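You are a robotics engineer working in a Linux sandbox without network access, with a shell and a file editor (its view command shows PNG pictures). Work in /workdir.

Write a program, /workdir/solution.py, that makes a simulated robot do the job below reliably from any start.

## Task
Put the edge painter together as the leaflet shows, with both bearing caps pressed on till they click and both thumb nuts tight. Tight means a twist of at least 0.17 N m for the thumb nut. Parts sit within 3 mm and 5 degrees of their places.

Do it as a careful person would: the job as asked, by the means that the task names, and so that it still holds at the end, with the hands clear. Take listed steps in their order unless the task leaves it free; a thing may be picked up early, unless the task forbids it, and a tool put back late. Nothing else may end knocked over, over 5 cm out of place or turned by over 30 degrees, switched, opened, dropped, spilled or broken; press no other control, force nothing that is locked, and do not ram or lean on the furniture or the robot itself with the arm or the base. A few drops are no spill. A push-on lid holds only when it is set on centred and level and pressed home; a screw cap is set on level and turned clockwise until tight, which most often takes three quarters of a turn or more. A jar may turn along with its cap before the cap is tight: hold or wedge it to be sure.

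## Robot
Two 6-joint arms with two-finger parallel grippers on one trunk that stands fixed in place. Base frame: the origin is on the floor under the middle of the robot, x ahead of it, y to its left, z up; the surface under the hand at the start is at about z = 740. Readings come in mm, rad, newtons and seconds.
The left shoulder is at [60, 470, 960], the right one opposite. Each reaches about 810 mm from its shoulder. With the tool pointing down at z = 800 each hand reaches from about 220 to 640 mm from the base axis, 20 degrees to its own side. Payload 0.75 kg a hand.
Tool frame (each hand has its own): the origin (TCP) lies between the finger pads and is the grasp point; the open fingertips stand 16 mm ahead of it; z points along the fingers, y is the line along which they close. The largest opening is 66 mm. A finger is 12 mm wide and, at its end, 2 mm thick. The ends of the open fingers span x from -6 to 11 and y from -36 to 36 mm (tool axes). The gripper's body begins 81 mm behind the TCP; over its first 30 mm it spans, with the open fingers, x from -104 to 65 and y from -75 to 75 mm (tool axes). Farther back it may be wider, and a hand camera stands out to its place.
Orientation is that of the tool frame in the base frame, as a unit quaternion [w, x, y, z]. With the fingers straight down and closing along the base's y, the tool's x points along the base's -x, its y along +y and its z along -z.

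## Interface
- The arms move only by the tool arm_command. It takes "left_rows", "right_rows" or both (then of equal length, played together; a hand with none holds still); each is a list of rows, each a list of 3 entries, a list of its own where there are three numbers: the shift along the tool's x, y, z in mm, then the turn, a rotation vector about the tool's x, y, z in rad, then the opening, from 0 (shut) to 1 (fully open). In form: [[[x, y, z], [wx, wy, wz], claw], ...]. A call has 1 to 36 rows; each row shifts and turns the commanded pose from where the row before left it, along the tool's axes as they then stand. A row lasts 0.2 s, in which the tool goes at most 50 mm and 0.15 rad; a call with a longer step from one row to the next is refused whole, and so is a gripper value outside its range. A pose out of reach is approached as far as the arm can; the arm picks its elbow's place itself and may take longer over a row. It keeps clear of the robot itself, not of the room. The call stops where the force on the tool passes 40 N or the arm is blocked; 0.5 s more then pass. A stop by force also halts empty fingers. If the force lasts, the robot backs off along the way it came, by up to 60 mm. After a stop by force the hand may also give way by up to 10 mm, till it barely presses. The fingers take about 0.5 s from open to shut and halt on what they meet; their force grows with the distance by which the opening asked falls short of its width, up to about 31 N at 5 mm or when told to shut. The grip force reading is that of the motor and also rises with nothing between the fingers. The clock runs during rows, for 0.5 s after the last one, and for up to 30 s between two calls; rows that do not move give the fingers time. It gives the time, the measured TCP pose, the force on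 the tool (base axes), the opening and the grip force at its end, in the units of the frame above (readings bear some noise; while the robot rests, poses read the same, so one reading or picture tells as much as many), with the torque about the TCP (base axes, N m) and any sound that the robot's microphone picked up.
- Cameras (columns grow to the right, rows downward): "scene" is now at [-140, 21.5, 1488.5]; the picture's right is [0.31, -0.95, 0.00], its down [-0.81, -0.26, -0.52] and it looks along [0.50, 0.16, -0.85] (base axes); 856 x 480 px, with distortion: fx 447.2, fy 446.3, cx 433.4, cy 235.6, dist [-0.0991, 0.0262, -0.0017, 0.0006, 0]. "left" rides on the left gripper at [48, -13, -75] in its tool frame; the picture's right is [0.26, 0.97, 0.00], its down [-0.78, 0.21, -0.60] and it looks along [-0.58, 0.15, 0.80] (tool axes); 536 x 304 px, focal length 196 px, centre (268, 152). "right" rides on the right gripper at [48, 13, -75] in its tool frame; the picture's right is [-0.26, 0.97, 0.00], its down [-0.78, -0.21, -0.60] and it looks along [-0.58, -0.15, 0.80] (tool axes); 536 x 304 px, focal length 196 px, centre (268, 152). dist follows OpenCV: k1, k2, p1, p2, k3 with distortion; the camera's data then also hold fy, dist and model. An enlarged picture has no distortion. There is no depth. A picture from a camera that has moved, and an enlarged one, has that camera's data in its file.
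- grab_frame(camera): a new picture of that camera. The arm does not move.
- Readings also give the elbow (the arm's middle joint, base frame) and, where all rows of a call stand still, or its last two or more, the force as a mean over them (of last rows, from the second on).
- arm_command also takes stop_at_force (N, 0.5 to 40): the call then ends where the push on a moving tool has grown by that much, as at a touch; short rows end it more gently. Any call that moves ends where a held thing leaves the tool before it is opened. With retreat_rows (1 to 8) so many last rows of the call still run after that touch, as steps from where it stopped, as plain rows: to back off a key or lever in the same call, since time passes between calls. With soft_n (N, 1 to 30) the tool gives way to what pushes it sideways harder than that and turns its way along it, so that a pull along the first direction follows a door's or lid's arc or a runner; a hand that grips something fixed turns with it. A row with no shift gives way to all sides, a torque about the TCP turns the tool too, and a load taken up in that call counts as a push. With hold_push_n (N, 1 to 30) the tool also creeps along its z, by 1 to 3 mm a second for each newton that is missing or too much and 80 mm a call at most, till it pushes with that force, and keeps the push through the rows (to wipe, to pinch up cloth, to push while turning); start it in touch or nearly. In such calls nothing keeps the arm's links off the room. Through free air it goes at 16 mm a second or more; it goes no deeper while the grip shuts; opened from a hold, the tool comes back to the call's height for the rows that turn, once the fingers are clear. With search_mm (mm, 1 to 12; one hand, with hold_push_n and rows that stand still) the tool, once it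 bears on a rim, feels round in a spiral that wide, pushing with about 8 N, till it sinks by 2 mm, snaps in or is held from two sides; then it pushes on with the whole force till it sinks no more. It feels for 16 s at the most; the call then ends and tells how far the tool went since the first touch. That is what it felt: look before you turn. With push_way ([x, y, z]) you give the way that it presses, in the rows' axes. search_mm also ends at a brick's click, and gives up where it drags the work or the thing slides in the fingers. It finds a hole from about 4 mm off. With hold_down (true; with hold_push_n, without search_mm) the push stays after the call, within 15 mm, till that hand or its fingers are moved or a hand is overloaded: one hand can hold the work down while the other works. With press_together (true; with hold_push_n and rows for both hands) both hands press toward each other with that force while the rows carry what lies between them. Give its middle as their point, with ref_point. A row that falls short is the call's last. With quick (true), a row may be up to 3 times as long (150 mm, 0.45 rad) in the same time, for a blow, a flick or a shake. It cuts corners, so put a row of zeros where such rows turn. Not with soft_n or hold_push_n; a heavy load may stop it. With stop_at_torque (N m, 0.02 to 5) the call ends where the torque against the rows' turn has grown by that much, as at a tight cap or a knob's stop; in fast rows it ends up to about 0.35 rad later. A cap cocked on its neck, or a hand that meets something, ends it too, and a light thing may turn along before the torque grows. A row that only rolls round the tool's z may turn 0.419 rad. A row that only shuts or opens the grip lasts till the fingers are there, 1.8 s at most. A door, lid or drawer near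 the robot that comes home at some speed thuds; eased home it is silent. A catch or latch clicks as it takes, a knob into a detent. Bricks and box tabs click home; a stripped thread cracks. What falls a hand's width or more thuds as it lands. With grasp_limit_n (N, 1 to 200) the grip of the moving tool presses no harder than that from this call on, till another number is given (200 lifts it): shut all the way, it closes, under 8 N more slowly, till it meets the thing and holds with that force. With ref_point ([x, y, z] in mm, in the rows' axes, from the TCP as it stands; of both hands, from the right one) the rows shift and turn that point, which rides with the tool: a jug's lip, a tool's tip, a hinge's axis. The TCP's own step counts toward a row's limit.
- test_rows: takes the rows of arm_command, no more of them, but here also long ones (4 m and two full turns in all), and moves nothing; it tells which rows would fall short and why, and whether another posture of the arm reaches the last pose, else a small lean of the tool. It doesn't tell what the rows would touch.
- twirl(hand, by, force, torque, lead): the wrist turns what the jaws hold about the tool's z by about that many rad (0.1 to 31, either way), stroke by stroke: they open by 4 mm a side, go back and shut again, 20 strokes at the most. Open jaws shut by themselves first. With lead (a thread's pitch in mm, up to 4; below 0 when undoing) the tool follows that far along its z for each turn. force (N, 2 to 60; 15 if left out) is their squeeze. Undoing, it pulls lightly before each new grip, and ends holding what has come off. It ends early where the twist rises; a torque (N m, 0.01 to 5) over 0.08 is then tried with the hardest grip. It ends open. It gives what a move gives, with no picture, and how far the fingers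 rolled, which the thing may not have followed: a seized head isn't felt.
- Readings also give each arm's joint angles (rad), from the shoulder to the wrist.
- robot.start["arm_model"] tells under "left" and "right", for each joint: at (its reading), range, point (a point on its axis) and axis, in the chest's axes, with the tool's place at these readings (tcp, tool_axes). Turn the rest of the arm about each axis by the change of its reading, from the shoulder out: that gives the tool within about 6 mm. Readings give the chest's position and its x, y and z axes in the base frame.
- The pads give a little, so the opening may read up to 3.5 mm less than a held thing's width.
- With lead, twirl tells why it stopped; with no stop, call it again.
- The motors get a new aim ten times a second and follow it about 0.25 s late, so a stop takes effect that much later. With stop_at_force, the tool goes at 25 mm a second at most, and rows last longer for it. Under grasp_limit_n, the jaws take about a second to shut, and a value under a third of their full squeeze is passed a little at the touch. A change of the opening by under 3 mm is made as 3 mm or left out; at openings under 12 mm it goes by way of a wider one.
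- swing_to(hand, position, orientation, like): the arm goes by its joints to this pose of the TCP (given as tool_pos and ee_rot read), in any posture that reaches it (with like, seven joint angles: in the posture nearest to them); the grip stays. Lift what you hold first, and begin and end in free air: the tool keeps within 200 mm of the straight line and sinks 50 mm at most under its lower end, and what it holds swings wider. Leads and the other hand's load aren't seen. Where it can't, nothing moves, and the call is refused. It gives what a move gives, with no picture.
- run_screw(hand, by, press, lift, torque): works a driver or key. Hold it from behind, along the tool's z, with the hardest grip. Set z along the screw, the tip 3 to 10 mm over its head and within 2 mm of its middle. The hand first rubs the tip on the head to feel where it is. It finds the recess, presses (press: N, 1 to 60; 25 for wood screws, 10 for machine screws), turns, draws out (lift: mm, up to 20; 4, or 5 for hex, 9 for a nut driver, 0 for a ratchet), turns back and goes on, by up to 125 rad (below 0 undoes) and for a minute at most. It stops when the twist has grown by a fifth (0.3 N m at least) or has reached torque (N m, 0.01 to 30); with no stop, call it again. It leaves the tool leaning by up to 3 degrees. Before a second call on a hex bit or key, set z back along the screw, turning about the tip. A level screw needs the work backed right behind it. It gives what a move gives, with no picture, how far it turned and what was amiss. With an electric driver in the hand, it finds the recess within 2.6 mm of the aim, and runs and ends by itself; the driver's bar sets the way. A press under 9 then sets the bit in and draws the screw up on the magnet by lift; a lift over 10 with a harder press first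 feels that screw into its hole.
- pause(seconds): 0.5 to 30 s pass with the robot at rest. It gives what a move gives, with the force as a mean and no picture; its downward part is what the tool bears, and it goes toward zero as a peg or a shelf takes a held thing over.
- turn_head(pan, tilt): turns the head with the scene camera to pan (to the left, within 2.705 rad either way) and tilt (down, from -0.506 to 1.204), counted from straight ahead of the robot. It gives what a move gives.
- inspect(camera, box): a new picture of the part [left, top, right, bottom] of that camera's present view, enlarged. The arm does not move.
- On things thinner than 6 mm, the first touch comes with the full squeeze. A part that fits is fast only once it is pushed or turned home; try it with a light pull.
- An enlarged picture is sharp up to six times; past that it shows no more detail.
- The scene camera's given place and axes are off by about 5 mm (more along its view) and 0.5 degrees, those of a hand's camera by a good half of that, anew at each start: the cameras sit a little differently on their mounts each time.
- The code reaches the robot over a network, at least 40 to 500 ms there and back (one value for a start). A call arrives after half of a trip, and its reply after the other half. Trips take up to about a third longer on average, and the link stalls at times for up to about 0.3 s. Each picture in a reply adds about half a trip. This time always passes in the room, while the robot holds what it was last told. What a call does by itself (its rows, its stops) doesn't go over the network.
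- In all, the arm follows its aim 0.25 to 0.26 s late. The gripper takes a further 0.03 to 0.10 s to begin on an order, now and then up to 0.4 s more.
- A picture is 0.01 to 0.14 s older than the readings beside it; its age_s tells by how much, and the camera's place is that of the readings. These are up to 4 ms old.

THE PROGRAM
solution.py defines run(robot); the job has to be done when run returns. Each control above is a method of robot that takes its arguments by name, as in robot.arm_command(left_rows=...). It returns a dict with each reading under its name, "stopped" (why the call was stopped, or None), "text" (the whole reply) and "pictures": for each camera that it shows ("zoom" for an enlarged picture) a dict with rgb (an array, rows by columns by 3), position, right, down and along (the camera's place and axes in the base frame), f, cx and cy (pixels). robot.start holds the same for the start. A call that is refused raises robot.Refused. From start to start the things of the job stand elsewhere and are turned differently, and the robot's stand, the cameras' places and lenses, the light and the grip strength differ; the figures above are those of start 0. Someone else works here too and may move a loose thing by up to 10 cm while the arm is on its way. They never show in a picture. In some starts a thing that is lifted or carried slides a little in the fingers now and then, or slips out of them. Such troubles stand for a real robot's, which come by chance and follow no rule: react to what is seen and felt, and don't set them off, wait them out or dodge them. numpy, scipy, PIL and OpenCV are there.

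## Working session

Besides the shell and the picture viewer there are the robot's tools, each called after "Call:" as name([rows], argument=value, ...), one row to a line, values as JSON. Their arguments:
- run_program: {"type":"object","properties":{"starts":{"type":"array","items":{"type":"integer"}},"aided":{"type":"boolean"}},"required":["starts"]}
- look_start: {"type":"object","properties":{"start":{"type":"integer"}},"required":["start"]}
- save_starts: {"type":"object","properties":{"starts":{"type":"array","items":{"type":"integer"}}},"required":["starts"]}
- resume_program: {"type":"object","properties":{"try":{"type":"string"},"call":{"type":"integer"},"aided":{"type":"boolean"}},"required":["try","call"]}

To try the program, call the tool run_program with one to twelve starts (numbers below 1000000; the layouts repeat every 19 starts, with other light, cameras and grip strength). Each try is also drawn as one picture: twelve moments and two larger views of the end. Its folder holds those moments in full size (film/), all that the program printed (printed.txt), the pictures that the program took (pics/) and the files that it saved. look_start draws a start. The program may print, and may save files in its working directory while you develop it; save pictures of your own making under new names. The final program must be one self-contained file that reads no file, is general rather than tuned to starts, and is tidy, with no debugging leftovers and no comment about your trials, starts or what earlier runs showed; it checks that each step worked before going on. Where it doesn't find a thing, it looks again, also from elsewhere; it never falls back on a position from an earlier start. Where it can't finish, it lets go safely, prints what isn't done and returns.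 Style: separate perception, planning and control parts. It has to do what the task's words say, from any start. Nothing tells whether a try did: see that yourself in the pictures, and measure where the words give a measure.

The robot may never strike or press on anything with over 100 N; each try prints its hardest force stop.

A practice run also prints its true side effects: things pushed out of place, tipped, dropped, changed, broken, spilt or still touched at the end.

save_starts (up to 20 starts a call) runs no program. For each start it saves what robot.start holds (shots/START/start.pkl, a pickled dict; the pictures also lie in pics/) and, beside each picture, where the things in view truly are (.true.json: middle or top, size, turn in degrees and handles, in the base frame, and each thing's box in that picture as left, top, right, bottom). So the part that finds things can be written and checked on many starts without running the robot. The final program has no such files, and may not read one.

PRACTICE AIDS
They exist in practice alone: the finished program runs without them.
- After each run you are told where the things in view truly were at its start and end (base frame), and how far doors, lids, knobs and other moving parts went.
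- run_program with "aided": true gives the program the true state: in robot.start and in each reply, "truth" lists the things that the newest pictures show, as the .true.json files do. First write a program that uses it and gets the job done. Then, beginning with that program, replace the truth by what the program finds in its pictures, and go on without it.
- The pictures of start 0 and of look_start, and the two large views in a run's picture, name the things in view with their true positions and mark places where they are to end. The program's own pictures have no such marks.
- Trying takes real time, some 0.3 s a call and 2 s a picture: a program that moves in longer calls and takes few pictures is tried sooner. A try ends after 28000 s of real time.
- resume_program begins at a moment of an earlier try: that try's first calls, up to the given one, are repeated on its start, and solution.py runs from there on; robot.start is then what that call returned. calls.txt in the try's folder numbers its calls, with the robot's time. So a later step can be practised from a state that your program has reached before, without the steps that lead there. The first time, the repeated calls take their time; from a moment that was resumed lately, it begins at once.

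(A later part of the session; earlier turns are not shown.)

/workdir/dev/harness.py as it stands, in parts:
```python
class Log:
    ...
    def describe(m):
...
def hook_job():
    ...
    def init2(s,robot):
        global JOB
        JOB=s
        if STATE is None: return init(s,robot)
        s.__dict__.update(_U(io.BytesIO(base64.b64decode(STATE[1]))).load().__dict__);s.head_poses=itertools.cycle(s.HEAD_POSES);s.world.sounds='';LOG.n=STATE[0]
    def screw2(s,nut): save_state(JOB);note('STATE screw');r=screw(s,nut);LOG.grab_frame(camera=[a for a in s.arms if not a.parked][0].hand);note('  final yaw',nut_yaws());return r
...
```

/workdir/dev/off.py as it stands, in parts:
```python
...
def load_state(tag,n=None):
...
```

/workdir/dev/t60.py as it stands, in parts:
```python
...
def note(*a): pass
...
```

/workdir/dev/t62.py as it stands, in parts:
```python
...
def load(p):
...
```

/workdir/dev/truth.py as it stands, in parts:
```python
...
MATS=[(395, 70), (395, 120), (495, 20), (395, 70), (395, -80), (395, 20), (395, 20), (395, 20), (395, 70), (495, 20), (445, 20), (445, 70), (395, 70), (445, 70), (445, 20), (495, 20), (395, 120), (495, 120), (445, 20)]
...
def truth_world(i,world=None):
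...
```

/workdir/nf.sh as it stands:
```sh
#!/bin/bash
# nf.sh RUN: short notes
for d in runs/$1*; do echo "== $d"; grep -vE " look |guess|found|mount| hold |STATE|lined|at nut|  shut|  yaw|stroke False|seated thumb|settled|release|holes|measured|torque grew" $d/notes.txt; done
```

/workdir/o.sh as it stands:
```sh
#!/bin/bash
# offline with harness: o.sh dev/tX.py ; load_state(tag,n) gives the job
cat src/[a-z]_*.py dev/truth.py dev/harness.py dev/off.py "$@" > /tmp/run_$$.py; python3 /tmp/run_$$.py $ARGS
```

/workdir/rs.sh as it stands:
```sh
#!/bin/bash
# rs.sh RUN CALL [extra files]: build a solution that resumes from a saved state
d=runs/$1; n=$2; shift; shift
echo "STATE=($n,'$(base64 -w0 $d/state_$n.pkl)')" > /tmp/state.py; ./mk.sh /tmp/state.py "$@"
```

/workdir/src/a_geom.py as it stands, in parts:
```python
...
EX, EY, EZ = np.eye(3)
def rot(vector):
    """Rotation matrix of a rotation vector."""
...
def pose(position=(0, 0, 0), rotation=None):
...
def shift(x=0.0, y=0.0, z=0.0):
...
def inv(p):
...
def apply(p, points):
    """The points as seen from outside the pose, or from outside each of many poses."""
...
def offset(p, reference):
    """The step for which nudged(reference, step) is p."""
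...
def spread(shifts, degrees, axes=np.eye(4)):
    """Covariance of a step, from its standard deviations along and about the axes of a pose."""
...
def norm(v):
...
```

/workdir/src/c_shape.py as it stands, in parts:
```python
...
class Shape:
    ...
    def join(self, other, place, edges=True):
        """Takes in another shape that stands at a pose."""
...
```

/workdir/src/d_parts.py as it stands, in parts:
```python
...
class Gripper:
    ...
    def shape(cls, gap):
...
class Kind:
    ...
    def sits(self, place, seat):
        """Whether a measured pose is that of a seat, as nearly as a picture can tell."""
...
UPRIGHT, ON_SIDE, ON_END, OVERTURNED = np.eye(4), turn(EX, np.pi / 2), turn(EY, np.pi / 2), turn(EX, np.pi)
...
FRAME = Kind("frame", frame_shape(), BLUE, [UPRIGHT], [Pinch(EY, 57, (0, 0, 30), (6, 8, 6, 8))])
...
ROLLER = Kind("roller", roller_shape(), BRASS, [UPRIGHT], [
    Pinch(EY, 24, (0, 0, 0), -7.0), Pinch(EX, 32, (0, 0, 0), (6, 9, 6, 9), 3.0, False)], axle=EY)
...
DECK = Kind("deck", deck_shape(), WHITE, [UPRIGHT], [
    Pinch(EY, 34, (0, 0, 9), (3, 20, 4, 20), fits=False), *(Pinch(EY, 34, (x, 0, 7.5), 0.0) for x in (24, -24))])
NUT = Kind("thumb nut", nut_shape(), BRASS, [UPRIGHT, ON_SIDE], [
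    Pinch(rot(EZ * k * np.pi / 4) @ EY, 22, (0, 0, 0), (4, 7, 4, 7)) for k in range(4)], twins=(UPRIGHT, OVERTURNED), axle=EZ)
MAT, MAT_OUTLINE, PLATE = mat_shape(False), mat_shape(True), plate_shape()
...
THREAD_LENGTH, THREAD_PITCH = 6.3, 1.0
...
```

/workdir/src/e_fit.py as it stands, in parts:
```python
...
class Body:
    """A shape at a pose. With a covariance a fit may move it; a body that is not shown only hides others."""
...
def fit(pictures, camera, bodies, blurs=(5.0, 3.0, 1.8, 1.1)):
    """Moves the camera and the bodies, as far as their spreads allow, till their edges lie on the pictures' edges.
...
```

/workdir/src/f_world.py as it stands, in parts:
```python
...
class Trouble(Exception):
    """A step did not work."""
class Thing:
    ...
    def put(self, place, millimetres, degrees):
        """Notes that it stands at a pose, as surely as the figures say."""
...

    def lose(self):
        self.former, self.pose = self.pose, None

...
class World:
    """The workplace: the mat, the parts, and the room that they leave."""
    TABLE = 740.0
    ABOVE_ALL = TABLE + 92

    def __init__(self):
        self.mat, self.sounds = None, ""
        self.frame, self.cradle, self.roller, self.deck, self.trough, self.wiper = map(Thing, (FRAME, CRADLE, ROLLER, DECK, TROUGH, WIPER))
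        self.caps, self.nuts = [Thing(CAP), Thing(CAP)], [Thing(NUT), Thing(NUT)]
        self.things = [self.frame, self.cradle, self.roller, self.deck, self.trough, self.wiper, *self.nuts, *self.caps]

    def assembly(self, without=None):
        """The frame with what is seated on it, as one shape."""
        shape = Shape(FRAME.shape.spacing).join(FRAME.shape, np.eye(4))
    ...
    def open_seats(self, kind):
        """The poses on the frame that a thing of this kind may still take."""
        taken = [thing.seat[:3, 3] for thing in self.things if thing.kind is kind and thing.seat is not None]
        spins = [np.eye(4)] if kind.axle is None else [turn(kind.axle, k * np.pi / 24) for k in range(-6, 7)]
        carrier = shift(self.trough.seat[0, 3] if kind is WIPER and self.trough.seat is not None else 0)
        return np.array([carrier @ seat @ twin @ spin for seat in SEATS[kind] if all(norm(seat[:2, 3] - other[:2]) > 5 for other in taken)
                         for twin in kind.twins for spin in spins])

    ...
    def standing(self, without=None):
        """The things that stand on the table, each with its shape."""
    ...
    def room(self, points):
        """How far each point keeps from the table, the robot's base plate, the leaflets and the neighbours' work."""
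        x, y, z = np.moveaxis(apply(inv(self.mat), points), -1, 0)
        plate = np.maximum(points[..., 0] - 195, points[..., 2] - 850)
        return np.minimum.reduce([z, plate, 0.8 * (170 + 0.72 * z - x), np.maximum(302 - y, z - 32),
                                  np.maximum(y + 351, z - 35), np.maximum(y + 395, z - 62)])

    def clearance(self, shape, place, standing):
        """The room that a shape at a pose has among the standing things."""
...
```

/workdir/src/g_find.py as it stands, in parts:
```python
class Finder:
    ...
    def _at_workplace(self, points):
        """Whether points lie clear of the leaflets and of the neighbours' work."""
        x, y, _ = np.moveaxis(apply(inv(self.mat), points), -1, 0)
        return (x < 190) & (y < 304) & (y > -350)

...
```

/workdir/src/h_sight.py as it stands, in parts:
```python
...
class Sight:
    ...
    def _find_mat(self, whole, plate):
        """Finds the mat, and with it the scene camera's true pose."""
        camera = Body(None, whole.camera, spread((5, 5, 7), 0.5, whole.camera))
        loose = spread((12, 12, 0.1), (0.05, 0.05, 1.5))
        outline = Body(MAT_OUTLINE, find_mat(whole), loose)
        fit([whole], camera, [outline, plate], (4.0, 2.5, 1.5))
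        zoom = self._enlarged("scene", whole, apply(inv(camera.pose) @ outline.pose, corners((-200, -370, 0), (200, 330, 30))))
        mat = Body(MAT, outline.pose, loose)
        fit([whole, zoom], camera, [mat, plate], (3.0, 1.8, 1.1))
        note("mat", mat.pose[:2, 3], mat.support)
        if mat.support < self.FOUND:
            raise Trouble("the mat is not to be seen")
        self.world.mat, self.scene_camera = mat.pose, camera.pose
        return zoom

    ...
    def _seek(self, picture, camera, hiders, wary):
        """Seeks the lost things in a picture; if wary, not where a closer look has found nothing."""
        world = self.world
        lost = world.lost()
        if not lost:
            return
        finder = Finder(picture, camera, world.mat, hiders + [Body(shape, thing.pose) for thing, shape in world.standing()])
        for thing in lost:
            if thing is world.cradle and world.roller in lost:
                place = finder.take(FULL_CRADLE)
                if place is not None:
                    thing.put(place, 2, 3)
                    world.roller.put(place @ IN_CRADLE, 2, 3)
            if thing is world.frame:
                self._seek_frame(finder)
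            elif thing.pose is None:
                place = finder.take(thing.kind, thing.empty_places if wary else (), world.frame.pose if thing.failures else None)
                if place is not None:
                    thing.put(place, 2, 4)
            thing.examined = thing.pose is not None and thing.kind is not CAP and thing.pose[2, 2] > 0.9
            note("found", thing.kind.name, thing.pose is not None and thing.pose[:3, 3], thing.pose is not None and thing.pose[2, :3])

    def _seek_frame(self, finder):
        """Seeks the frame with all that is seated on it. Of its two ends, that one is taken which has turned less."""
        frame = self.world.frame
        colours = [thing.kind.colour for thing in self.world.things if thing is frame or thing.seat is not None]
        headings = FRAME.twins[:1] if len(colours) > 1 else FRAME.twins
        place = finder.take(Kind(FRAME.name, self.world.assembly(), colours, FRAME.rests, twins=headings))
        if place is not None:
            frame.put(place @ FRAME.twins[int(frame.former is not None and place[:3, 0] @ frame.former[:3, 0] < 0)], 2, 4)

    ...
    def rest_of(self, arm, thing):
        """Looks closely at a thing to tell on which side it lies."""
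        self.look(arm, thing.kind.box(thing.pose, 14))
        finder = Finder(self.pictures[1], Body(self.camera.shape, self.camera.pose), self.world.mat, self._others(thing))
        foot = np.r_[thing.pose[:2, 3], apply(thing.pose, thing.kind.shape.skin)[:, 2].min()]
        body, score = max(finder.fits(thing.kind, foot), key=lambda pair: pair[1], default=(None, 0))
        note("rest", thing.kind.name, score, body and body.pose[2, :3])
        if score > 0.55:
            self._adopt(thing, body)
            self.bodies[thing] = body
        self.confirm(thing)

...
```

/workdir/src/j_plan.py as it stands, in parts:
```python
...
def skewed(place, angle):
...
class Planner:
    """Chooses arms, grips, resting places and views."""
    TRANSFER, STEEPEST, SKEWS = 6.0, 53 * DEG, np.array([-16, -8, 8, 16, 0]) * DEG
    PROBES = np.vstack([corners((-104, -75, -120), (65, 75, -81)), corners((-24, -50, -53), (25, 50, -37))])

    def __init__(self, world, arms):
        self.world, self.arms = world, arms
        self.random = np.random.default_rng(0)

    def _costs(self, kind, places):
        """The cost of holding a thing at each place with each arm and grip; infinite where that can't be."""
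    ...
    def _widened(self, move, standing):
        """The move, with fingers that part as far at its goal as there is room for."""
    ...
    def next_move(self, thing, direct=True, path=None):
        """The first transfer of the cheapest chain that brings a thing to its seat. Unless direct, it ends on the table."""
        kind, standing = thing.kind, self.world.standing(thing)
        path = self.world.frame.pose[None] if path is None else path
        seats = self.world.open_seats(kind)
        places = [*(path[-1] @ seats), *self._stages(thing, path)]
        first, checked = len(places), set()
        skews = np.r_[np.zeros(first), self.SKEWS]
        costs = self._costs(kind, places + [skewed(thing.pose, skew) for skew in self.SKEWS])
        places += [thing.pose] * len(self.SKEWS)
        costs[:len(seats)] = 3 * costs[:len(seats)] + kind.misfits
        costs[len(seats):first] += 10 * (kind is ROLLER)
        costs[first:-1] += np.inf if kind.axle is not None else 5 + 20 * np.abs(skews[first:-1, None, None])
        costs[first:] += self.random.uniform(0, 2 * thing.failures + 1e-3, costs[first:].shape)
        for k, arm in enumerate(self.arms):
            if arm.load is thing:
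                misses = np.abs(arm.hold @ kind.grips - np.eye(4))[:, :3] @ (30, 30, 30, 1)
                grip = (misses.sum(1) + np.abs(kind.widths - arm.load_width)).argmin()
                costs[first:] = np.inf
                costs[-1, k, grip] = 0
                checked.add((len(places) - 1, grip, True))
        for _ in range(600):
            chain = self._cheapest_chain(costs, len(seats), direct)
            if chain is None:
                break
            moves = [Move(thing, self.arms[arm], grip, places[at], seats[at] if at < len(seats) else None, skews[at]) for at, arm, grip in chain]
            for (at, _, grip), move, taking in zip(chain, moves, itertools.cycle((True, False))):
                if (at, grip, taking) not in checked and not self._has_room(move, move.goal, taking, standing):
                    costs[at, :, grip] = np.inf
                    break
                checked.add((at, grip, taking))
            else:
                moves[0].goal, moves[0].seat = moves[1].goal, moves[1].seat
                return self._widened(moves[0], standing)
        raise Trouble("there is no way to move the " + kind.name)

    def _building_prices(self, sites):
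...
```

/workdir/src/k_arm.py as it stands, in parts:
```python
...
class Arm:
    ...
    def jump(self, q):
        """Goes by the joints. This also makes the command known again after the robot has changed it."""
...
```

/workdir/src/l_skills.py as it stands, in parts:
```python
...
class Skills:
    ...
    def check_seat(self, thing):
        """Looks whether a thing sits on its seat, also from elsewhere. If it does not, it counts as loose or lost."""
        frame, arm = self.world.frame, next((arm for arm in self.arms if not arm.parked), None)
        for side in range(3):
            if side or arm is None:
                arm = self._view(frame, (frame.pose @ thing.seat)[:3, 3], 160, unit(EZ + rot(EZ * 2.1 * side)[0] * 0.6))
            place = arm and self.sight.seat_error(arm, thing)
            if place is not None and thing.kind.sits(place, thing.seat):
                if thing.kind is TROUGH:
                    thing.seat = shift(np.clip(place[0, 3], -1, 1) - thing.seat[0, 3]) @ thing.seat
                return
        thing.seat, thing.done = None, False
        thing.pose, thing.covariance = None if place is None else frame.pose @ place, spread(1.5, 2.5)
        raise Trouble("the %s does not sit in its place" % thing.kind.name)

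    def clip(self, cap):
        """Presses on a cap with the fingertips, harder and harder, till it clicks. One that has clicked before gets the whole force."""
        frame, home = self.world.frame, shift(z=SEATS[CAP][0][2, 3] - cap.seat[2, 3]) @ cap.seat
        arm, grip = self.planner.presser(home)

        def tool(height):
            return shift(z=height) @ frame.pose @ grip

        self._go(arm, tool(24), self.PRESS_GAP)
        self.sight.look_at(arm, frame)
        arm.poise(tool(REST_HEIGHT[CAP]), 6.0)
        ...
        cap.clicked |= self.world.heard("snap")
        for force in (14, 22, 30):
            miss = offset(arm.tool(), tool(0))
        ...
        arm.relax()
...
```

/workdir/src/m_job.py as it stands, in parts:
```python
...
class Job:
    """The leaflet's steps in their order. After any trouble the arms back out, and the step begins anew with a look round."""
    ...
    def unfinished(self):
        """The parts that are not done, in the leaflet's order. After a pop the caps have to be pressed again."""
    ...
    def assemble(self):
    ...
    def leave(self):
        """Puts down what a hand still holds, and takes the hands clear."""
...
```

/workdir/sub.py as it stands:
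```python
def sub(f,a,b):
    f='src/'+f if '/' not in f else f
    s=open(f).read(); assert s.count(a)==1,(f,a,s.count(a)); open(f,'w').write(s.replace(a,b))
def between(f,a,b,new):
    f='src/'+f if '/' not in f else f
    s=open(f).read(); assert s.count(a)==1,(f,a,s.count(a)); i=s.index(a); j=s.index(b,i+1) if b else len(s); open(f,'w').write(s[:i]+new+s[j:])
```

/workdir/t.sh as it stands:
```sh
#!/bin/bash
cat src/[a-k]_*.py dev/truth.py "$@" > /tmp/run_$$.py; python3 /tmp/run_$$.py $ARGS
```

```bash
cd /workdir && ./nf.sh 035_start47 | sed -n '/MOVE thumb/,$p' | head -50 | cut -c1-150; grep -E "^(48[0-9]|49[0-9]|5[0-2][0-9]) " runs/035_start47/notes.txt | cut -c1-150 | head -60
```

```text
58 MOVE thumb nut left w22 lean 0>0 skew 0 [433.  65.] -> [366. 202.] 
86 put down [1.3 -0.3 -0.1 | -0.0 0.0 -1.1]
86 MOVE frame left w57 lean 30>30 skew 0 [535.  11.] -> [415. 101.] 
102 dragged [2.6 -6.2 -0.5 | -0.1 -0.3 0.7]
106 MOVE trough left w56 lean 37>37 skew 0 [617.  67.] -> [485. -19.] 
109 TROUBLE the trough is not where it was
116 MOVE trough left w56 lean 22>22 skew 0 [557.  54.] -> [418.  95.] seat
139 lowered trough [0.6 -0.5 1.2 | -0.1 -0.3 -0.0]
140 rubbed [1.5 -1.8 0.8 | -0.2 -0.3 -0.3]
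141 rubbed [1.0 -1.7 1.1 | -0.1 0.2 0.3]
142 rubbed [-3.1 -0.8 -5.4 | 0.8 1.0 0.1]
145 lowered trough [0.4 0.5 0.9 | 0.2 0.2 -0.0]
150 seated trough [-0.1 -0.3 0.7 | -0.2 0.6 -0.2] 0.79 412
154 MOVE wiper right w29 lean 30>30 skew 0 [635. -99.] -> [394.  82.] seat
183 lowered wiper [1.2 0.7 -0.6 | -0.3 0.3 0.0]
184 rubbed [-1.0 0.0 -6.5 | -0.6 0.8 -0.1]
186 lowered wiper [-0.0 0.2 2.6 | -0.6 0.7 -0.0]
191 seated wiper [-0.6 0.6 -0.1 | 0.7 1.1 0.9] 0.78 302
195 MOVE roller left w24 lean 7>0 skew 0 [567. 157.] -> [418.  95.] seat
221 lowered roller [-0.4 0.3 -3.0 | 0.5 0.4 0.0]
224 lowered roller [-0.3 0.5 1.4 | -0.1 -0.2 0.1]
229 seated roller [-0.0 0.5 1.1 | 0.4 -0.9 0.2] 0.76 260
236 rest bearing cap 0.82 [ 0.  1. -0.]
236 MOVE bearing cap right w30 lean 37>52 skew 0 [ 347. -116.] -> [465.   1.] 
264 put down [2.2 0.2 -0.4 | -0.0 -0.0 0.2]
264 MOVE bearing cap left w30 lean 15>14 skew 0 [467.   1.] -> [405. 116.] seat
288 lowered bearing cap [-1.4 1.0 -1.7 | -0.0 0.1 0.1]
289 rubbed [-0.7 -0.5 -6.0 | 0.0 -0.1 0.0]
291 lowered bearing cap [-0.6 -0.6 -1.4 | 0.0 -0.1 0.0]
293 EXTRA arm_command None {'heard': 'snap'}
296 seated bearing cap [0.1 0.3 0.4 | 1.4 -1.0 -0.0] 0.80 160
304 pressing 14 [-0.2 0.7 2.8 | 0.0 -0.0 -0.2] True
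305 pressing 22 [-0.2 0.7 2.8 | 0.0 -0.0 -0.2] True
306 pressing 30 [-0.1 0.8 2.7 | 0.0 -0.0 -0.2] True
307 pressed True [-0.1 0.8 2.7 | 0.1 -0.0 -0.2]
311 seated bearing cap [-0.2 0.1 0.6 | 0.6 -0.1 0.2] 0.81 257
318 rest bearing cap 0.81 [ 0.  1. -0.]
318 MOVE bearing cap right w30 lean 52>37 skew 0 [ 338. -208.] -> [465.   1.] 
345 put down [0.7 0.2 -0.2 | 0.2 -0.0 -0.0]
345 MOVE bearing cap left w30 lean 14>15 skew 0 [466.   1.] -> [428.  75.] seat
372 lowered bearing cap [-0.7 -0.0 -3.1 | -0.1 -0.1 -0.2]
374 lowered bearing cap [-0.4 -0.6 0.6 | -0.1 -0.1 -0.2]
376 EXTRA arm_command None {'heard': 'snap'}
379 seated bearing cap [0.1 -0.2 0.4 | 0.4 0.1 0.6] 0.84 276
389 pressing 14 [-1.0 -0.0 2.5 | 0.2 -0.1 0.1] True
390 pressing 22 [-0.9 -0.1 2.3 | 0.2 -0.2 0.1] True
391 pressing 30 [-0.8 0.1 2.1 | 0.2 -0.3 0.0] True
404 seated bearing cap [0.1 -0.3 0.1 | 0.7 0.2 0.9] 0.77 250
413 pressing 14 [0.4 -0.7 2.5 | -0.5 -0.5 -0.1] True
414 pressing 22 [0.4 -0.8 2.5 | -0.5 -0.5 -0.1] True
480 TROUBLE the thumb nut slipped out of the fingers
483 STATE thumb nut
488 survey misses thumb nut 0.05 180
488    guess thumb nut 0 [-134.63  154.87    7.  ] 0.85 180 0.92
488    guess thumb nut 0 [-137.03  154.24   10.8 ] 0.75 182 0.79
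488    guess thumb nut 0 [-137.16  154.32   10.8 ] 0.74 182 0.78
488 found thumb nut [366.57 166.43 746.97] [0. 0. 1.]
488 MOVE thumb nut left w22 lean 0>0 skew 0 [367. 166.] -> [457. 150.] seat
491 look left [0.3 0.2 0.2 | -0.1 0.1 0.0] sup 0.74 n 1406 fr70 nu73 1.1s
491    measured 0.73 0.74 0.00
494 look left [-0.2 -0.3 -0.0 | 0.1 -0.0 -0.1] sup 0.74 n 1022 fr68 nu73 1.0s
494    measured 0.74 0.74 0.00
495 lined up 1 1.08 5.16
497 settled [1.2 -0.7 -0.4 | -0.3 -0.4 0.1]
498   shut 20.50 32.00
500 look left [0.0 -0.1 0.1 | -0.0 0.0 -0.0] sup 0.78 n 554 fr70 1.2s
500    measured 0.81 0.81 0.00
500 hold thumb nut [-0.4 0.2 0.1 | -0.1 -1.5 -0.0] 0.81 236
501 STATE insert
504 look left [0.1 0.2 -0.2 | -0.1 0.1 -0.0] sup 0.74 n 1898 fr67 cr84 1.5s
504    measured 0.79 0.80 0.00
504 hold thumb nut [-0.2 0.0 0.0 | 0.0 -0.5 0.0] 0.79 232
504    measured 0.68 0.69 0.00
507 look left [0.2 -0.1 -0.0 | -0.0 -0.1 0.0] sup 0.75 n 1921 fr69 cr84 1.2s
507    measured 0.79 0.80 0.00
507 hold thumb nut [-0.0 -0.1 0.1 | 0.0 -0.2 0.0] 0.79 234
507    measured 0.69 0.70 0.00
509 lined up 2 0.62 8.06
511 lowered thumb nut [-0.5 1.2 -5.5 | 0.5 0.6 0.0]
513 lowered thumb nut [-0.3 1.5 -3.8 | 0.6 0.8 -0.1]
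518 look left [-0.3 -0.1 -0.1 | -0.0 0.0 -0.0] sup 0.76 n 2076 fr73 cr84 nu66 1.1s
518    measured 0.73 0.73 0.00
518    measured 0.43 0.40 0.76
518 seated thumb nut [0.9 1.0 -6.2 | 0.8 0.4 -14.4] 0.76 304
521 look left [-0.3 -0.0 0.1 | -0.0 -0.1 0.0] sup 0.76 n 2665 fr71 cr77 1.5s
521    measured 0.72 0.72 0.00
521    measured 0.34 0.38 0.72
521 seated thumb nut [-0.3 1.3 -5.7 | -0.2 -1.5 -2.1] 0.72 358
524 look left [0.5 -0.2 0.0 | -0.0 0.1 -0.1] sup 0.72 n 3188 fr70 cr80 1.2s
524    measured 0.71 0.72 0.00
524    measured 0.34 0.33 0.77
524 seated thumb nut [0.7 1.8 -5.6 | 0.7 0.2 17.6] 0.77 356
524 TROUBLE the thumb nut does not sit in its place
527 STATE thumb nut
```

```bash
cd /workdir && cat > dev/cp.py <<'E'
d=sorted(__import__('glob').glob('runs/'+sys.argv[1]+'*'),key=len)[0];lo,hi=int(sys.argv[2]),int(sys.argv[3]);last=None
for n,name,k,r in pickle.load(open(d+'/log.pkl','rb')):
    if lo<=n<=hi and r.get('truth'):
        s=' '.join('%s y%d t%d'%([int(v) for v in t['centre']],t['yaw'],t['tilt']) for t in r['truth'] if sys.argv[4] in t['name'])
        if s!=last or r.get('heard'): print(n,name[:5],s,r.get('heard') or '')
        last=s
E
ARGS="035_start47 470 575 thumb" ./t.sh dev/cp.py | cut -c1-160; ARGS="035_start54 455 505 thumb" ./t.sh dev/cp.py | cut -c1-160; python3 mj.py 035_start47 491z 518z 521z 524z
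```

```text
470 grab_ [354, -1, 747] y53 t0 [361, 209, 747] y110 t0 
475 arm_c [354, -1, 747] y53 t0 [361, 209, 747] y109 t0 
478 arm_c [354, -1, 747] y53 t0 [361, 209, 783] y109 t0 
479 arm_c [354, -1, 747] y53 t0 [361, 175, 747] y-115 t180 
498 arm_c [354, -1, 747] y53 t0 [361, 175, 747] y-114 t180 
501 arm_c [354, -1, 747] y53 t0 [361, 175, 781] y-114 t180 
502 arm_c [354, -1, 747] y53 t0 [448, 159, 832] y-135 t178 
505 arm_c [354, -1, 747] y53 t0 [454, 156, 820] y-136 t177 
506 grab_ [354, -1, 747] y53 t0 [454, 156, 819] y-136 t177 
508 arm_c [354, -1, 747] y53 t0 [453, 157, 820] y-136 t177 
510 arm_c [354, -1, 747] y53 t0 [453, 156, 820] y-136 t177 
511 arm_c [354, -1, 747] y53 t0 [450, 159, 807] y-136 t178 
513 arm_c [354, -1, 747] y53 t0 [450, 159, 803] y-136 t177 
515 arm_c [354, -1, 747] y53 t0 [451, 159, 800] y-135 t180 
544 arm_c [354, -1, 747] y53 t0 [452, 159, 802] y-135 t180 
545 arm_c [354, -1, 747] y53 t0 [451, 159, 834] y-135 t180 
546 arm_c [354, -1, 747] y53 t0 [451, 158, 836] y-153 t178 
547 grab_ [354, -1, 747] y53 t0 [451, 158, 836] y-154 t178 
549 arm_c [354, -1, 747] y53 t0 [451, 158, 835] y-154 t178 
550 arm_c [354, -1, 747] y53 t0 [453, 157, 820] y-154 t178 
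553 arm_c [354, -1, 747] y53 t0 [452, 157, 820] y-154 t178 
554 arm_c [354, -1, 747] y53 t0 [452, 157, 818] y-154 t178 
555 arm_c [354, -1, 747] y53 t0 [450, 159, 806] y-154 t178 
556 arm_c [354, -1, 747] y53 t0 [451, 159, 806] y-154 t178 
557 arm_c [354, -1, 747] y53 t0 [450, 159, 803] y-154 t178 
559 arm_c [354, -1, 747] y53 t0 [451, 159, 800] y-154 t180 
455 inspe [526, 88, 747] y-46 t0 [372, -81, 747] y-78 t0 
461 arm_c [526, 88, 747] y-46 t0 [371, -81, 747] y-77 t0 
465 arm_c [526, 88, 747] y-46 t0 [375, -80, 747] y-75 t0 
483 arm_c [526, 88, 747] y-46 t0 [375, -79, 747] y-75 t0 
486 arm_c [526, 88, 747] y-46 t0 [375, -78, 747] y-75 t0 
487 arm_c [526, 88, 747] y-46 t0 [375, -79, 781] y-75 t0 
488 arm_c [526, 88, 747] y-46 t0 [392, 196, 832] y23 t1 
491 arm_c [526, 88, 747] y-46 t0 [395, 194, 819] y24 t1 
494 arm_c [526, 88, 747] y-46 t0 [395, 194, 818] y24 t1 
495 arm_c [526, 88, 747] y-46 t0 [392, 197, 807] y24 t1 
497 arm_c [526, 88, 747] y-46 t0 [392, 196, 806] y24 t0 
```

View /workdir/v/a.png

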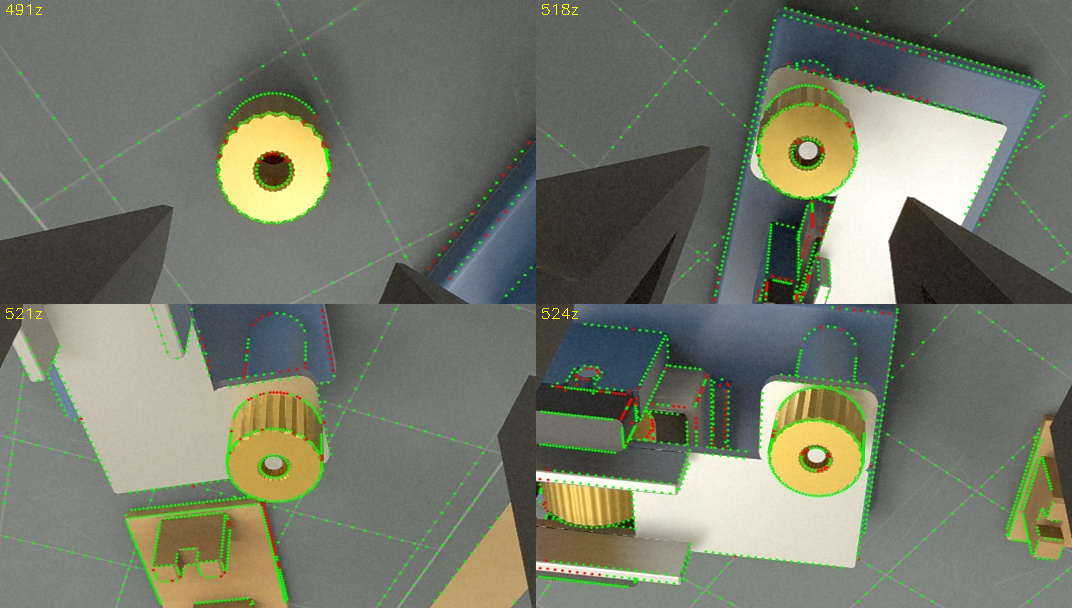

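```bash
cd /workdir && python3 - <<'E'
from sub import *
# mat
between('h_sight.py','        mat = Body(MAT, outline.pose, loose)\n','        self.world.mat, self.scene_camera','''        fits = [(Body(None, camera.pose, spread((5, 5, 7), 0.5, whole.camera)), Body(MAT, outline.pose @ shift(x), loose)) for x in range(-16, 25, 8)]
        for camera, mat in fits:
            camera.prior = whole.camera
            fit([whole, zoom], camera, [mat, plate], (3.0, 1.8, 1.1))
        camera, mat = max(fits, key=lambda pair: pair[1].support)
        note("mat", mat.pose[:2, 3], mat.support)
        if mat.support < 0.55:
            raise Trouble("the mat is not to be seen")
''')
sub('l_skills.py','for force in (14, 22, 30):','for force in (14, 20, 25)[:2 if cap.clicked else 3]:')
sub('l_skills.py','harder and harder, till it clicks. One that has clicked before gets the whole force."""','harder and harder, till it clicks. It may have clicked as it was set on."""')
# nut
sub('l_skills.py','''        thing.seat, thing.done = None, False
        thing.pose, thing.covariance''','''        if thing.kind is NUT and place is not None and NUT.sits(place, shift(z=-THREAD_LENGTH) @ thing.seat):
            place = place @ OVERTURNED  # it slides down the stud if it is upside down
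        thing.seat, thing.done = None, False
        thing.pose, thing.covariance''')
sub('d_parts.py','''for k in range(4)], twins=(UPRIGHT, OVERTURNED), axle=EZ)''','''for k in range(4)], 2, (UPRIGHT, OVERTURNED), EZ)''')
sub('f_world.py','for twin in kind.twins for spin in spins])','for twin in kind.twins if twin[2, 2] > 0 for spin in spins])')
sub('f_world.py','''    def lose(self):''','''    def find(self, place):
        """Notes that it has been found again. Of the poses that look the same, it has that which is turned least."""
        options = [place @ twin for twin in self.kind.twins]
        self.put(place if self.former is None else min(options, key=lambda option: norm(offset(option, self.former)[3:])), 2, 4)

    def lose(self):''')
sub('h_sight.py','''                if place is not None:
                    thing.put(place, 2, 4)''','''                if place is not None:
                    thing.find(place)''')
sub('h_sight.py','''            frame.put(place @ FRAME.twins[int(frame.former is not None and place[:3, 0] @ frame.former[:3, 0] < 0)], 2, 4)''','''            frame.find(place)''')
sub('h_sight.py','''"""Seeks the frame with all that is seated on it. Of its two ends, that one is taken which has turned less."""''','''"""Seeks the frame with all that is seated on it."""''')
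E
grep -n "examined" src/*.py; grep -n "twins" src/*.py | cut -c1-170
cat > dev/t63.py <<'E'
job=load_state('035_start50');rng=np.random.default_rng(int(sys.argv[1]));bad={};tot={}
for i in range(19):
    for idx in (3,4,5,6,7,8,9):
        for rep in range(3):
            w=truth_world(i);job.planner.world=w
            th=w.things[idx];p0=th.pose
            if th.kind is ROLLER: continue
            for _ in range(50):
                a=rng.uniform(0,2*np.pi);p=shift(*(rng.uniform(70,100)*np.array([np.cos(a),np.sin(a)])))@p0
                pts=apply(p,th.kind.shape.skin)
                loc=apply(inv(w.mat),pts)
                if w.clearance(th.kind.shape,p,w.standing(th))>8 and loc[:,0].max()<200 and loc[:,0].min()>-215 and loc[:,1].max()<300 and loc[:,1].min()>-350: break
            else: continue
            th.pose=p;k=th.kind.name;tot[k]=tot.get(k,0)+1
            try: job.planner.next_move(th,False)
            except Trouble: bad.setdefault(k,[]).append((i,*p[:2,3].round().astype(int).tolist(),int(loc[:,0].max())))
for k in tot: print(k,tot[k],bad.get(k))
E
time ARGS=0 ./o.sh dev/t63.py
```

```text
src/f_world.py:15:        self.seen, self.examined = False, False
src/h_sight.py:83:            thing.examined = thing.pose is not None and thing.kind is not CAP and thing.pose[2, 2] > 0.9
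src/l_skills.py:84:        thing.examined = True
src/m_job.py:54:            elif in_way[0].examined:
src/m_job.py:79:                if not thing.examined:
src/d_parts.py:179:    table, the likeliest first; it may be put down in the first few, its stages. twins: turns after which it looks the
src/d_parts.py:183:    def __init__(self, name, shape, colour, rests, pinches=(), stages=1, twins=(np.eye(4), turn(EZ, np.pi)), axle=None):
src/d_parts.py:184:        self.name, self.shape, self.colour, self.twins, self.axle = name, shape, np.array(colour), twins, axle
src/d_parts.py:207:        halved = self.axle is not None or (abs(up[2]) > 0.9 and len(self.twins) > 1)
src/f_world.py:24:        options = [place @ twin for twin in self.kind.twins]
src/f_world.py:60:                         for twin in kind.twins if twin[2, 2] > 0 for spin in spins])
src/h_sight.py:90:        headings = FRAME.twins[:1] if len(colours) > 1 else FRAME.twins
src/h_sight.py:91:        place = finder.take(Kind(FRAME.name, self.world.assembly(), colours, FRAME.rests, twins=headings))
deck 57 None
trough 57 [(8, 559, 41, 192), (9, 619, -16, 143), (9, 675, 120, 199)]
wiper 57 [(3, 206, -136, -172), (5, 568, 238, 189), (9, 615, 1, 131), (12, 575, 279, 191), (14, 618, 7, 185)]
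thumb nut 114 [(0, 568, 63, 183), (4, 584, -126, 199), (16, 571, 17, 186)]
bearing cap 114 [(1, 564, 153, 185), (2, 679, 205, 199), (2, 675, 36, 195), (5, 549, 27, 169), (12, 577, -7, 191), (15, 682, -19, 198)]
real	0m55.920s
user	0m51.614s
sys	0m4.065s
```

```bash
cd /workdir && cat > dev/t64.py <<'E'
job=load_state('035_start56');w=job.world;P=job.planner;th=w.deck
print(th.pose[:3,3],apply(inv(w.mat),th.pose[:3,3]),np.degrees(np.arctan2(th.pose[1,0],th.pose[0,0])))
c=P._costs(DECK,[skewed(th.pose,s) for s in P.SKEWS]);print(np.isfinite(c).sum(2),c.min(2))
room=w.room;w.room=lambda p: p[...,2]-740
c=P._costs(DECK,[skewed(th.pose,s) for s in P.SKEWS]);print(np.isfinite(c).sum(2),c.min(2))
try: print(describe(P.next_move(th)))
except Trouble as e: print(e)
import glob
seen={}
for f in glob.glob('shots/*/pics/*.true.json')+glob.glob('shots/*/*.true.json'):
    st=int(f.split('/')[1])
    j=json.load(open(f));j=j if isinstance(j,list) else j.get('things',j)
    for t in j:
        if 'leaflet' in t['name']: seen[(st%19,t['name'])]=(np.array(t['centre'][:2])-MATS[st%19],t['centre'][2],t['yaw'],t['size'],t.get('tilt'))
for k in sorted(seen,key=lambda k:k[::-1]): print(k,*seen[k])
E
./o.sh dev/t64.py
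```

```text
[ 620.51 -231.99  740.05] [ 171.51 -249.43   -0.  ] 79.70376528794537
[[0 2]
 [0 0]
 [0 0]
 [0 0]
 [0 0]] [[inf 0.6]
 [inf inf]
 [inf inf]
 [inf inf]
 [inf inf]]
[[ 0 35]
 [ 0 33]
 [ 0 30]
 [ 0  8]
 [ 0 33]] [[ inf 0.6 ]
 [ inf 0.83]
 [ inf 2.02]
 [ inf 3.35]
 [ inf 1.26]]
r34 15>15 q0.93>1.31
(1, 'edge painter leaflet') [271. -68.] 873.0 -89.0 [420.0, 193.0, 265.0] 0
(3, 'edge painter leaflet') [287. -17.] 873.0 -100.0 [420.0, 193.0, 265.0] 0
(4, 'edge painter leaflet') [308. -15.] 873.0 -98.0 [420.0, 193.0, 265.0] 0
(5, 'edge painter leaflet') [282.  65.] 873.0 -90.0 [420.0, 193.0, 265.0] 0
(6, 'edge painter leaflet') [ 305. -102.] 873.0 -97.0 [420.0, 193.0, 265.0] 0
(8, 'edge painter leaflet') [289.  12.] 873.0 -88.0 [420.0, 193.0, 265.0] 0
(12, 'edge painter leaflet') [289.  55.] 873.0 -89.0 [420.0, 193.0, 265.0] 0
(16, 'edge painter leaflet') [319.   8.] 873.0 -100.0 [420.0, 193.0, 265.0] 0
```

```bash
cd /workdir && python3 - <<'E'
from sub import *
sub('f_world.py','''    TABLE = 740.0
    ABOVE_ALL = TABLE + 92
''','''    TABLE = 740.0
    ABOVE_ALL = TABLE + 92
    LEAFLET_LINES = (170, 182, 194, 206, 218)  # how far behind the mat's middle the leaflets may stand, the wariest guess first
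''')
sub('f_world.py','self.mat, self.sounds = None, ""','self.mat, self.leaflet_line, self.sounds = None, self.LEAFLET_LINES[0], ""')
sub('f_world.py','0.8 * (170 + 0.72 * z - x)','0.8 * (self.leaflet_line + 0.72 * z - x)')
sub('j_plan.py','''        """The first transfer of the cheapest chain that brings a thing to its seat. Unless direct, it ends on the table."""
        kind, standing''','''        """The first transfer of the cheapest chain that brings a thing to its seat. Unless direct, it ends on the table.

        The hand keeps as far from the leaflets as it can.
        """
        for line in World.LEAFLET_LINES:
            self.world.leaflet_line = line
            move = self._first_move(thing, direct, path)
            if move:
                return move
        self.world.leaflet_line = World.LEAFLET_LINES[0]
        raise Trouble("there is no way to move the " + thing.kind.name)

    def _first_move(self, thing, direct, path):
        kind, standing''')
sub('j_plan.py','''            if chain is None:
                break
            moves''','''            if chain is None:
                return None
            moves''')
sub('j_plan.py','''                return self._widened(moves[0], standing)
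        raise Trouble("there is no way to move the " + kind.name)
''','''                return self._widened(moves[0], standing)
''')
sub('g_find.py','(x < 190) & (y < 304)','(x < 215) & (y < 304)')
E
sed -i 's/s.head_poses=itertools.cycle(s.HEAD_POSES);s.world.sounds=.., *;/&/' dev/harness.py
python3 - <<'E'
s=open('/workdir/dev/harness.py').read()
s=s.replace("s.world.sounds='';","s.world.sounds='';s.world.leaflet_line=170;")
open('/workdir/dev/harness.py','w').write(s)
E
time ARGS=0 ./o.sh dev/t63.py & time ARGS=1 ./o.sh dev/t63.py; wait
```

```text
deck 57 None
trough 57 [(9, 619, -16, 143)]
wiper 57 [(3, 206, -136, -172), (9, 615, 1, 131), (14, 618, 7, 185)]
thumb nut 114 None
bearing cap 114 [(2, 675, 36, 195), (15, 682, -19, 198)]
deck 57 None
trough 57 [(2, 666, -62, 195), (9, 660, -1, 183), (9, 615, -21, 138), (18, 558, -14, 137), (18, 612, 4, 190)]
wiper 57 [(1, 203, 66, -175), (3, 198, -82, -180), (9, 663, -18, 180), (9, 610, 1, 126), (11, 629, -16, 193), (14, 627, 39, 194)]
thumb nut 114 [(5, 199, 117, -185), (5, 196, 131, -188), (6, 198, -114, -186), (12, 197, -129, -187)]
bearing cap 114 [(0, 190, 31, -195), (4, 206, -139, -177), (15, 621, 103, 137)]
real	0m58.758s
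user	0m53.671s
sys	0m4.077s

real	1m4.147s
user	1m52.772s
sys	0m8.660s
```

```bash
cd /workdir && sed -i 's/np.array(\[-16, -8, 8, 16, 0\]) \* DEG/np.array([-24, -16, -8, 8, 16, 24, 0]) * DEG/' src/j_plan.py && (ARGS=0 ./o.sh dev/t63.py & ARGS=1 ./o.sh dev/t63.py; wait)
cat > dev/t65.py <<'E'
job=load_state('035_start47',527);w=job.world;P=job.planner;w.leaflet_line=170
th=[t for t in w.nuts if t.failures][0];print(th.pose.round(1),th.failures)
if th.pose[2,2]>0: th.pose=th.pose@OVERTURNED
for k in range(6):
    m=P.next_move(th);print(describe(m),m.goal[:3,3].round(),m.goal[2,:3].round(1))
    if m.seat is not None: break
    th.pose=m.goal
E
./o.sh dev/t65.py
```

```text
deck 57 None
trough 57 [(9, 619, -16, 143)]
wiper 57 [(3, 206, -136, -172), (9, 615, 1, 131), (14, 618, 7, 185)]
thumb nut 114 None
bearing cap 114 [(2, 675, 36, 195), (15, 682, -19, 198)]
deck 57 None
trough 57 [(2, 666, -62, 195), (9, 660, -1, 183), (9, 615, -21, 138), (18, 558, -14, 137), (18, 612, 4, 190)]
wiper 57 [(1, 203, 66, -175), (3, 198, -82, -180), (9, 663, -18, 180), (9, 610, 1, 126), (11, 629, -16, 193)]
thumb nut 114 [(5, 199, 117, -185), (5, 196, 131, -188), (6, 198, -114, -186), (12, 197, -129, -187)]
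bearing cap 114 [(0, 190, 31, -195), (4, 206, -139, -177)]
[[  1.   -0.    0.  456.7]
 [  0.    1.   -0.  151. ]
 [ -0.    0.    1.  800.9]
 [  0.    0.    0.    1. ]] 2Traceback (most recent call last):
  File "/tmp/run_8255.py", line 2365, in <module>
    m=P.next_move(th);print(describe(m),m.goal[:3,3].round(),m.goal[2,:3].round(1))
  File "/tmp/run_8255.py", line 1424, in next_move
    raise Trouble("there is no way to move the " + thing.kind.name)
Trouble: there is no way to move the thumb nut
```

```bash
cd /workdir && sed -i 's/np.array(\[-24, -16, -8, 8, 16, 24, 0\]) \* DEG/np.array([-16, -8, 8, 16, 0]) * DEG/' src/j_plan.py && cat > dev/t65.py <<'E'
job=load_state('035_start47',527);w=job.world;P=job.planner;w.leaflet_line=170
th=[t for t in w.nuts if t.failures][0]
if th.pose[2,2]>0: th.pose=th.pose@OVERTURNED
c=P._costs(NUT,[th.pose])[0];print(np.isfinite(c).sum(1),len(NUT.stages),[np.isfinite(P._costs(NUT,[pose((400,0,740),rot(EZ*y))@NUT.stages[1]])[0]&1 if 0 else P._costs(NUT,[pose((400,0,740),rot(EZ*y))@NUT.stages[1]])[0]+c).sum() for y in np.arange(8)*np.pi/4])
hr=P._has_room;log=[]
def hr2(m,place,taking,standing):
    r=hr(m,place,taking,standing);log.append((taking,round(place[2,2]),round(place[2,3]),r));return r
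P._has_room=hr2
try: print(describe(P._first_move(th,True,None)))
except Exception as e: print(e)
import collections;print(collections.Counter(log))
E
./o.sh dev/t65.py
```

```text
[86  1] 2 [np.int64(0), np.int64(0), np.int64(0), np.int64(0), np.int64(0), np.int64(0), np.int64(0), np.int64(0)]
'NoneType' object has no attribute 'thing'
Counter()
```

```bash
cd /workdir && python3 - <<'E'
from sub import *
sub('d_parts.py','BRASS, [UPRIGHT, ON_SIDE], [','BRASS, [UPRIGHT, ON_SIDE, OVERTURNED], [')
sub('d_parts.py','for k in range(4)], 2, (UPRIGHT, OVERTURNED), EZ)','for k in range(4)], 3, (UPRIGHT, OVERTURNED), EZ)')
between('f_world.py','    def find(self, place):','    def lose(self):','''    def likeliest(self, place):
        """Of the poses that look like this one, that which is turned least from how it last stood."""
        last = next(known for known in (self.pose, self.former, place) if known is not None)
        return min((place @ twin for twin in self.kind.twins), key=lambda option: norm(offset(option, last)[3:]))

''')
sub('h_sight.py','thing.find(place)','thing.put(thing.likeliest(place), 2, 4)')
sub('h_sight.py','frame.find(place)','frame.put(frame.likeliest(place), 2, 4)')
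sub('h_sight.py','''        if score > 0.55:
            self._adopt''','''        if score > 0.55:
            body.pose = thing.likeliest(body.pose)
            self._adopt''')
E
cat > dev/t65.py <<'E'
job=load_state('035_start47',527);w=job.world;P=job.planner;w.leaflet_line=170
th=[t for t in w.nuts if t.failures][0]
if th.pose[2,2]>0: th.pose=th.pose@OVERTURNED
for k in range(6):
    t0=time.time();m=P.next_move(th);print(describe(m),m.goal[:3,3].round(),m.goal[2,:3].round(1),time.time()-t0)
    if m.seat is not None: break
    th.pose=m.goal
E
./o.sh dev/t65.py; grep STATE runs/035_start47/notes.txt | tail -16 | head -5; cat > dev/x34.py <<'E'
def main(robot):
    job=Job(robot)
    for a in job.skills.arms: a.jump(a.q)
    try: job.assemble()
    except Trouble as t: print('Giving up',t)
    job.leave();print([t.kind.name for t in job.unfinished()])
E
./rs.sh 035_start47 483 dev/x34.py
```

```text
l22 7>7 q1.36>0.80 [344. -78. 747.] [ 0.  0. -1.] 0.5445694923400879
r22 37>52 q1.49>1.30 [ 404. -139.  751.] [0. 1. 0.] 0.2842731475830078
r22 52>37 q1.34>1.50 [325. -58. 747.] [0. 0. 1.] 0.19294238090515137
l22 7>7 q1.05>1.43! [457. 149. 800.] [0. 0. 1.] 0.1883387565612793
459 STATE thumb nut
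478 STATE insert
483 STATE thumb nut
501 STATE insert
527 STATE thumb nut
```

Call:
resume_program(try="035_start47", call=483, aided=true)

```text
start 47: the program ran to its end; ended at 1251 s after 460 calls; force stops 1, the hardest at 41 N; side effects: none; picture: runs/036_start47/film.png
truly, at the start (base frame, mm): edge painter frame middle [530.0, 20.0, 772.0], turned -90.0 degrees; paint trough middle [611.0, 77.0, 751.0], turned -88.0 degrees; paint roller middle [560.0, 167.0, 764.0], turned -61.0 degrees; paint wiper middle [630.0, -89.0, 751.0], turned 17.0 degrees; guide deck middle [490.0, -169.0, 748.0], turned 96.0 degrees; bearing cap middle [343.0, -108.0, 745.0], turned 18.0 degrees; bearing cap middle [335.0, -200.0, 745.0], turned 106.0 degrees; thumb nut middle [354.0, -1.0, 747.0], turned 53.0 degrees; thumb nut middle [427.0, 73.0, 747.0], turned -30.0 degrees; knurled handle nut middle [365.0, 360.0, 748.0], turned -90.0 degrees; roller cradle middle [560.0, 167.0, 754.0], turned -61.0 degrees; knurled handle nut middle [420.0, 360.0, 748.0], turned -90.0 degrees; oval turn lock middle [495.0, 345.0, 749.0], turned -90.0 degrees; case lid middle [490.0, -400.0, 767.0], turned 0.0 degrees; rivet cap middle [365.0, 421.0, 745.0], turned -90.0 degrees; rivet cap middle [420.0, 421.0, 745.0], turned -90.0 degrees
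truly, at the end (base frame, mm): edge painter frame middle [413.0, 100.0, 772.0], turned -151.0 degrees; paint trough middle [413.0, 100.0, 763.0], turned -151.0 degrees; paint roller middle [413.0, 101.0, 779.0], turned -151.0 degrees; paint wiper middle [390.0, 87.0, 775.0], turned 29.0 degrees; guide deck middle [413.0, 99.0, 798.0], turned 29.0 degrees; bearing cap middle [401.0, 121.0, 793.0], turned 29.0 degrees; bearing cap middle [425.0, 80.0, 793.0], turned -150.0 degrees; thumb nut middle [373.0, 45.0, 800.0], turned 129.0 degrees; thumb nut middle [453.0, 155.0, 800.0], turned 89.0 degrees; rivet cap middle [365.0, 473.0, 745.0], turned -90.0 degrees; rivet cap middle [365.0, 525.0, 745.0], turned -90.0 degrees; rivet cap middle [365.0, 421.0, 745.0], turned -90.0 degrees; rivet cap middle [420.0, 473.0, 745.0], turned -90.0 degrees; rivet cap middle [420.0, 525.0, 745.0], turned -90.0 degrees; rivet cap middle [420.0, 421.0, 745.0], turned -90.0 degrees; knurled handle nut middle [365.0, 360.0, 748.0], turned -90.0 degrees
Trouble: the thumb nut does not sit in its place
Trouble: the thumb nut slipped out of the fingers
[]
calls 943 clock 1251 real 394
```

```bash
cd /workdir && ./nf.sh 036_start47 | cut -c1-140; ARGS="036_start47 480 720 thumb" ./t.sh dev/cp.py | cut -c1-100 | awk 'NR%3==0' | head -40
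```

```text
== runs/036_start47
490 survey misses thumb nut 0.05 180
490 MOVE thumb nut left w22 lean 0>0 skew 0 [367. 166.] -> [457. 150.] seat
513 lowered thumb nut [-0.9 0.9 -6.1 | 0.5 0.9 0.1]
515 lowered thumb nut [-0.9 0.9 -4.5 | 0.7 1.2 0.1]
526 TROUBLE the thumb nut does not sit in its place
533 MOVE thumb nut left w22 lean 6>7 skew 0 [457. 151.] -> [344. -78.] 
558 put down [1.2 0.5 -0.1 | -0.0 -0.0 2.9]
558 MOVE thumb nut right w22 lean 37>52 skew 0 [346. -78.] -> [ 404. -139.] 
585 put down [2.3 0.8 0.1 | -0.0 -0.0 -0.9]
585 MOVE thumb nut right w22 lean 52>37 skew 0 [ 406. -138.] -> [325. -58.] 
610 put down [-0.3 -0.5 -0.1 | -0.0 -0.0 0.2]
610 MOVE thumb nut left w22 lean 7>7 skew 0 [324. -59.] -> [458. 151.] seat
642 lowered thumb nut [0.3 -0.2 -1.5 | -0.2 -0.1 -0.2]
643 rubbed [-0.4 1.6 -6.5 | 0.3 0.3 0.5]
645 lowered thumb nut [-0.4 1.6 -0.8 | 0.4 0.5 0.5]
743 stroke True 0.98 0.01 20.20
753 stroke True 2.53 0.00 20.50
764 firmed True 2.46 -0.00 20.20
767   final yaw ([413.0, 102.0], -151.0, [239.0])
771 MOVE thumb nut left w22 lean 0>0 skew 0 [359.  -9.] -> [377.  39.] seat
787 TROUBLE the thumb nut slipped out of the fingers
794 survey misses thumb nut 0.35 180
794 MOVE thumb nut left w22 lean 0>0 skew 0 [344. -12.] -> [378.  39.] seat
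817 lowered thumb nut [-1.0 0.5 -5.6 | 0.4 0.3 0.3]
819 lowered thumb nut [-0.8 0.4 -0.1 | 0.5 0.4 0.5]
918 stroke True 1.42 -0.09 20.20
928 stroke True 2.45 -0.02 20.50
938 firmed True 2.37 -0.03 20.50
941   final yaw ([413.0, 100.0], -151.0, [280.0, 240.0])
503 arm_c [354, -1, 747] y53 t0 [362, 174, 782] y-115 t179 
510 arm_c [354, -1, 747] y53 t0 [452, 157, 820] y-126 t178 
515 arm_c [354, -1, 747] y53 t0 [450, 159, 802] y-126 t178 
546 arm_c [354, -1, 747] y53 t0 [450, 159, 835] y-126 t180 
550 arm_c [354, -1, 747] y53 t0 [340, -69, 749] y-82 t179 
570 arm_c [354, -1, 747] y53 t0 [340, -70, 747] y-81 t180 
578 arm_c [354, -1, 747] y53 t0 [402, -130, 755] y45 t89 
581 arm_c [354, -1, 747] y53 t0 [402, -129, 751] y45 t90 
600 arm_c [354, -1, 747] y53 t0 [318, -49, 771] y6 t1 
605 arm_c [354, -1, 747] y53 t0 [319, -51, 747] y6 t1 
628 arm_c [354, -1, 747] y53 t0 [321, -52, 781] y6 t0 
634 arm_c [354, -1, 747] y53 t0 [452, 157, 819] y126 t2 
639 arm_c [354, -1, 747] y53 t0 [454, 156, 820] y125 t2 
642 arm_c [354, -1, 747] y53 t0 [451, 157, 811] y125 t2 
664 arm_c [354, -1, 747] y53 t0 [450, 159, 806] y128 t0 
687 arm_c [354, -1, 747] y53 t0 [450, 159, 804] y-117 t0 
699 arm_c [354, -1, 747] y53 t0 [453, 158, 803] y-1 t0 
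```

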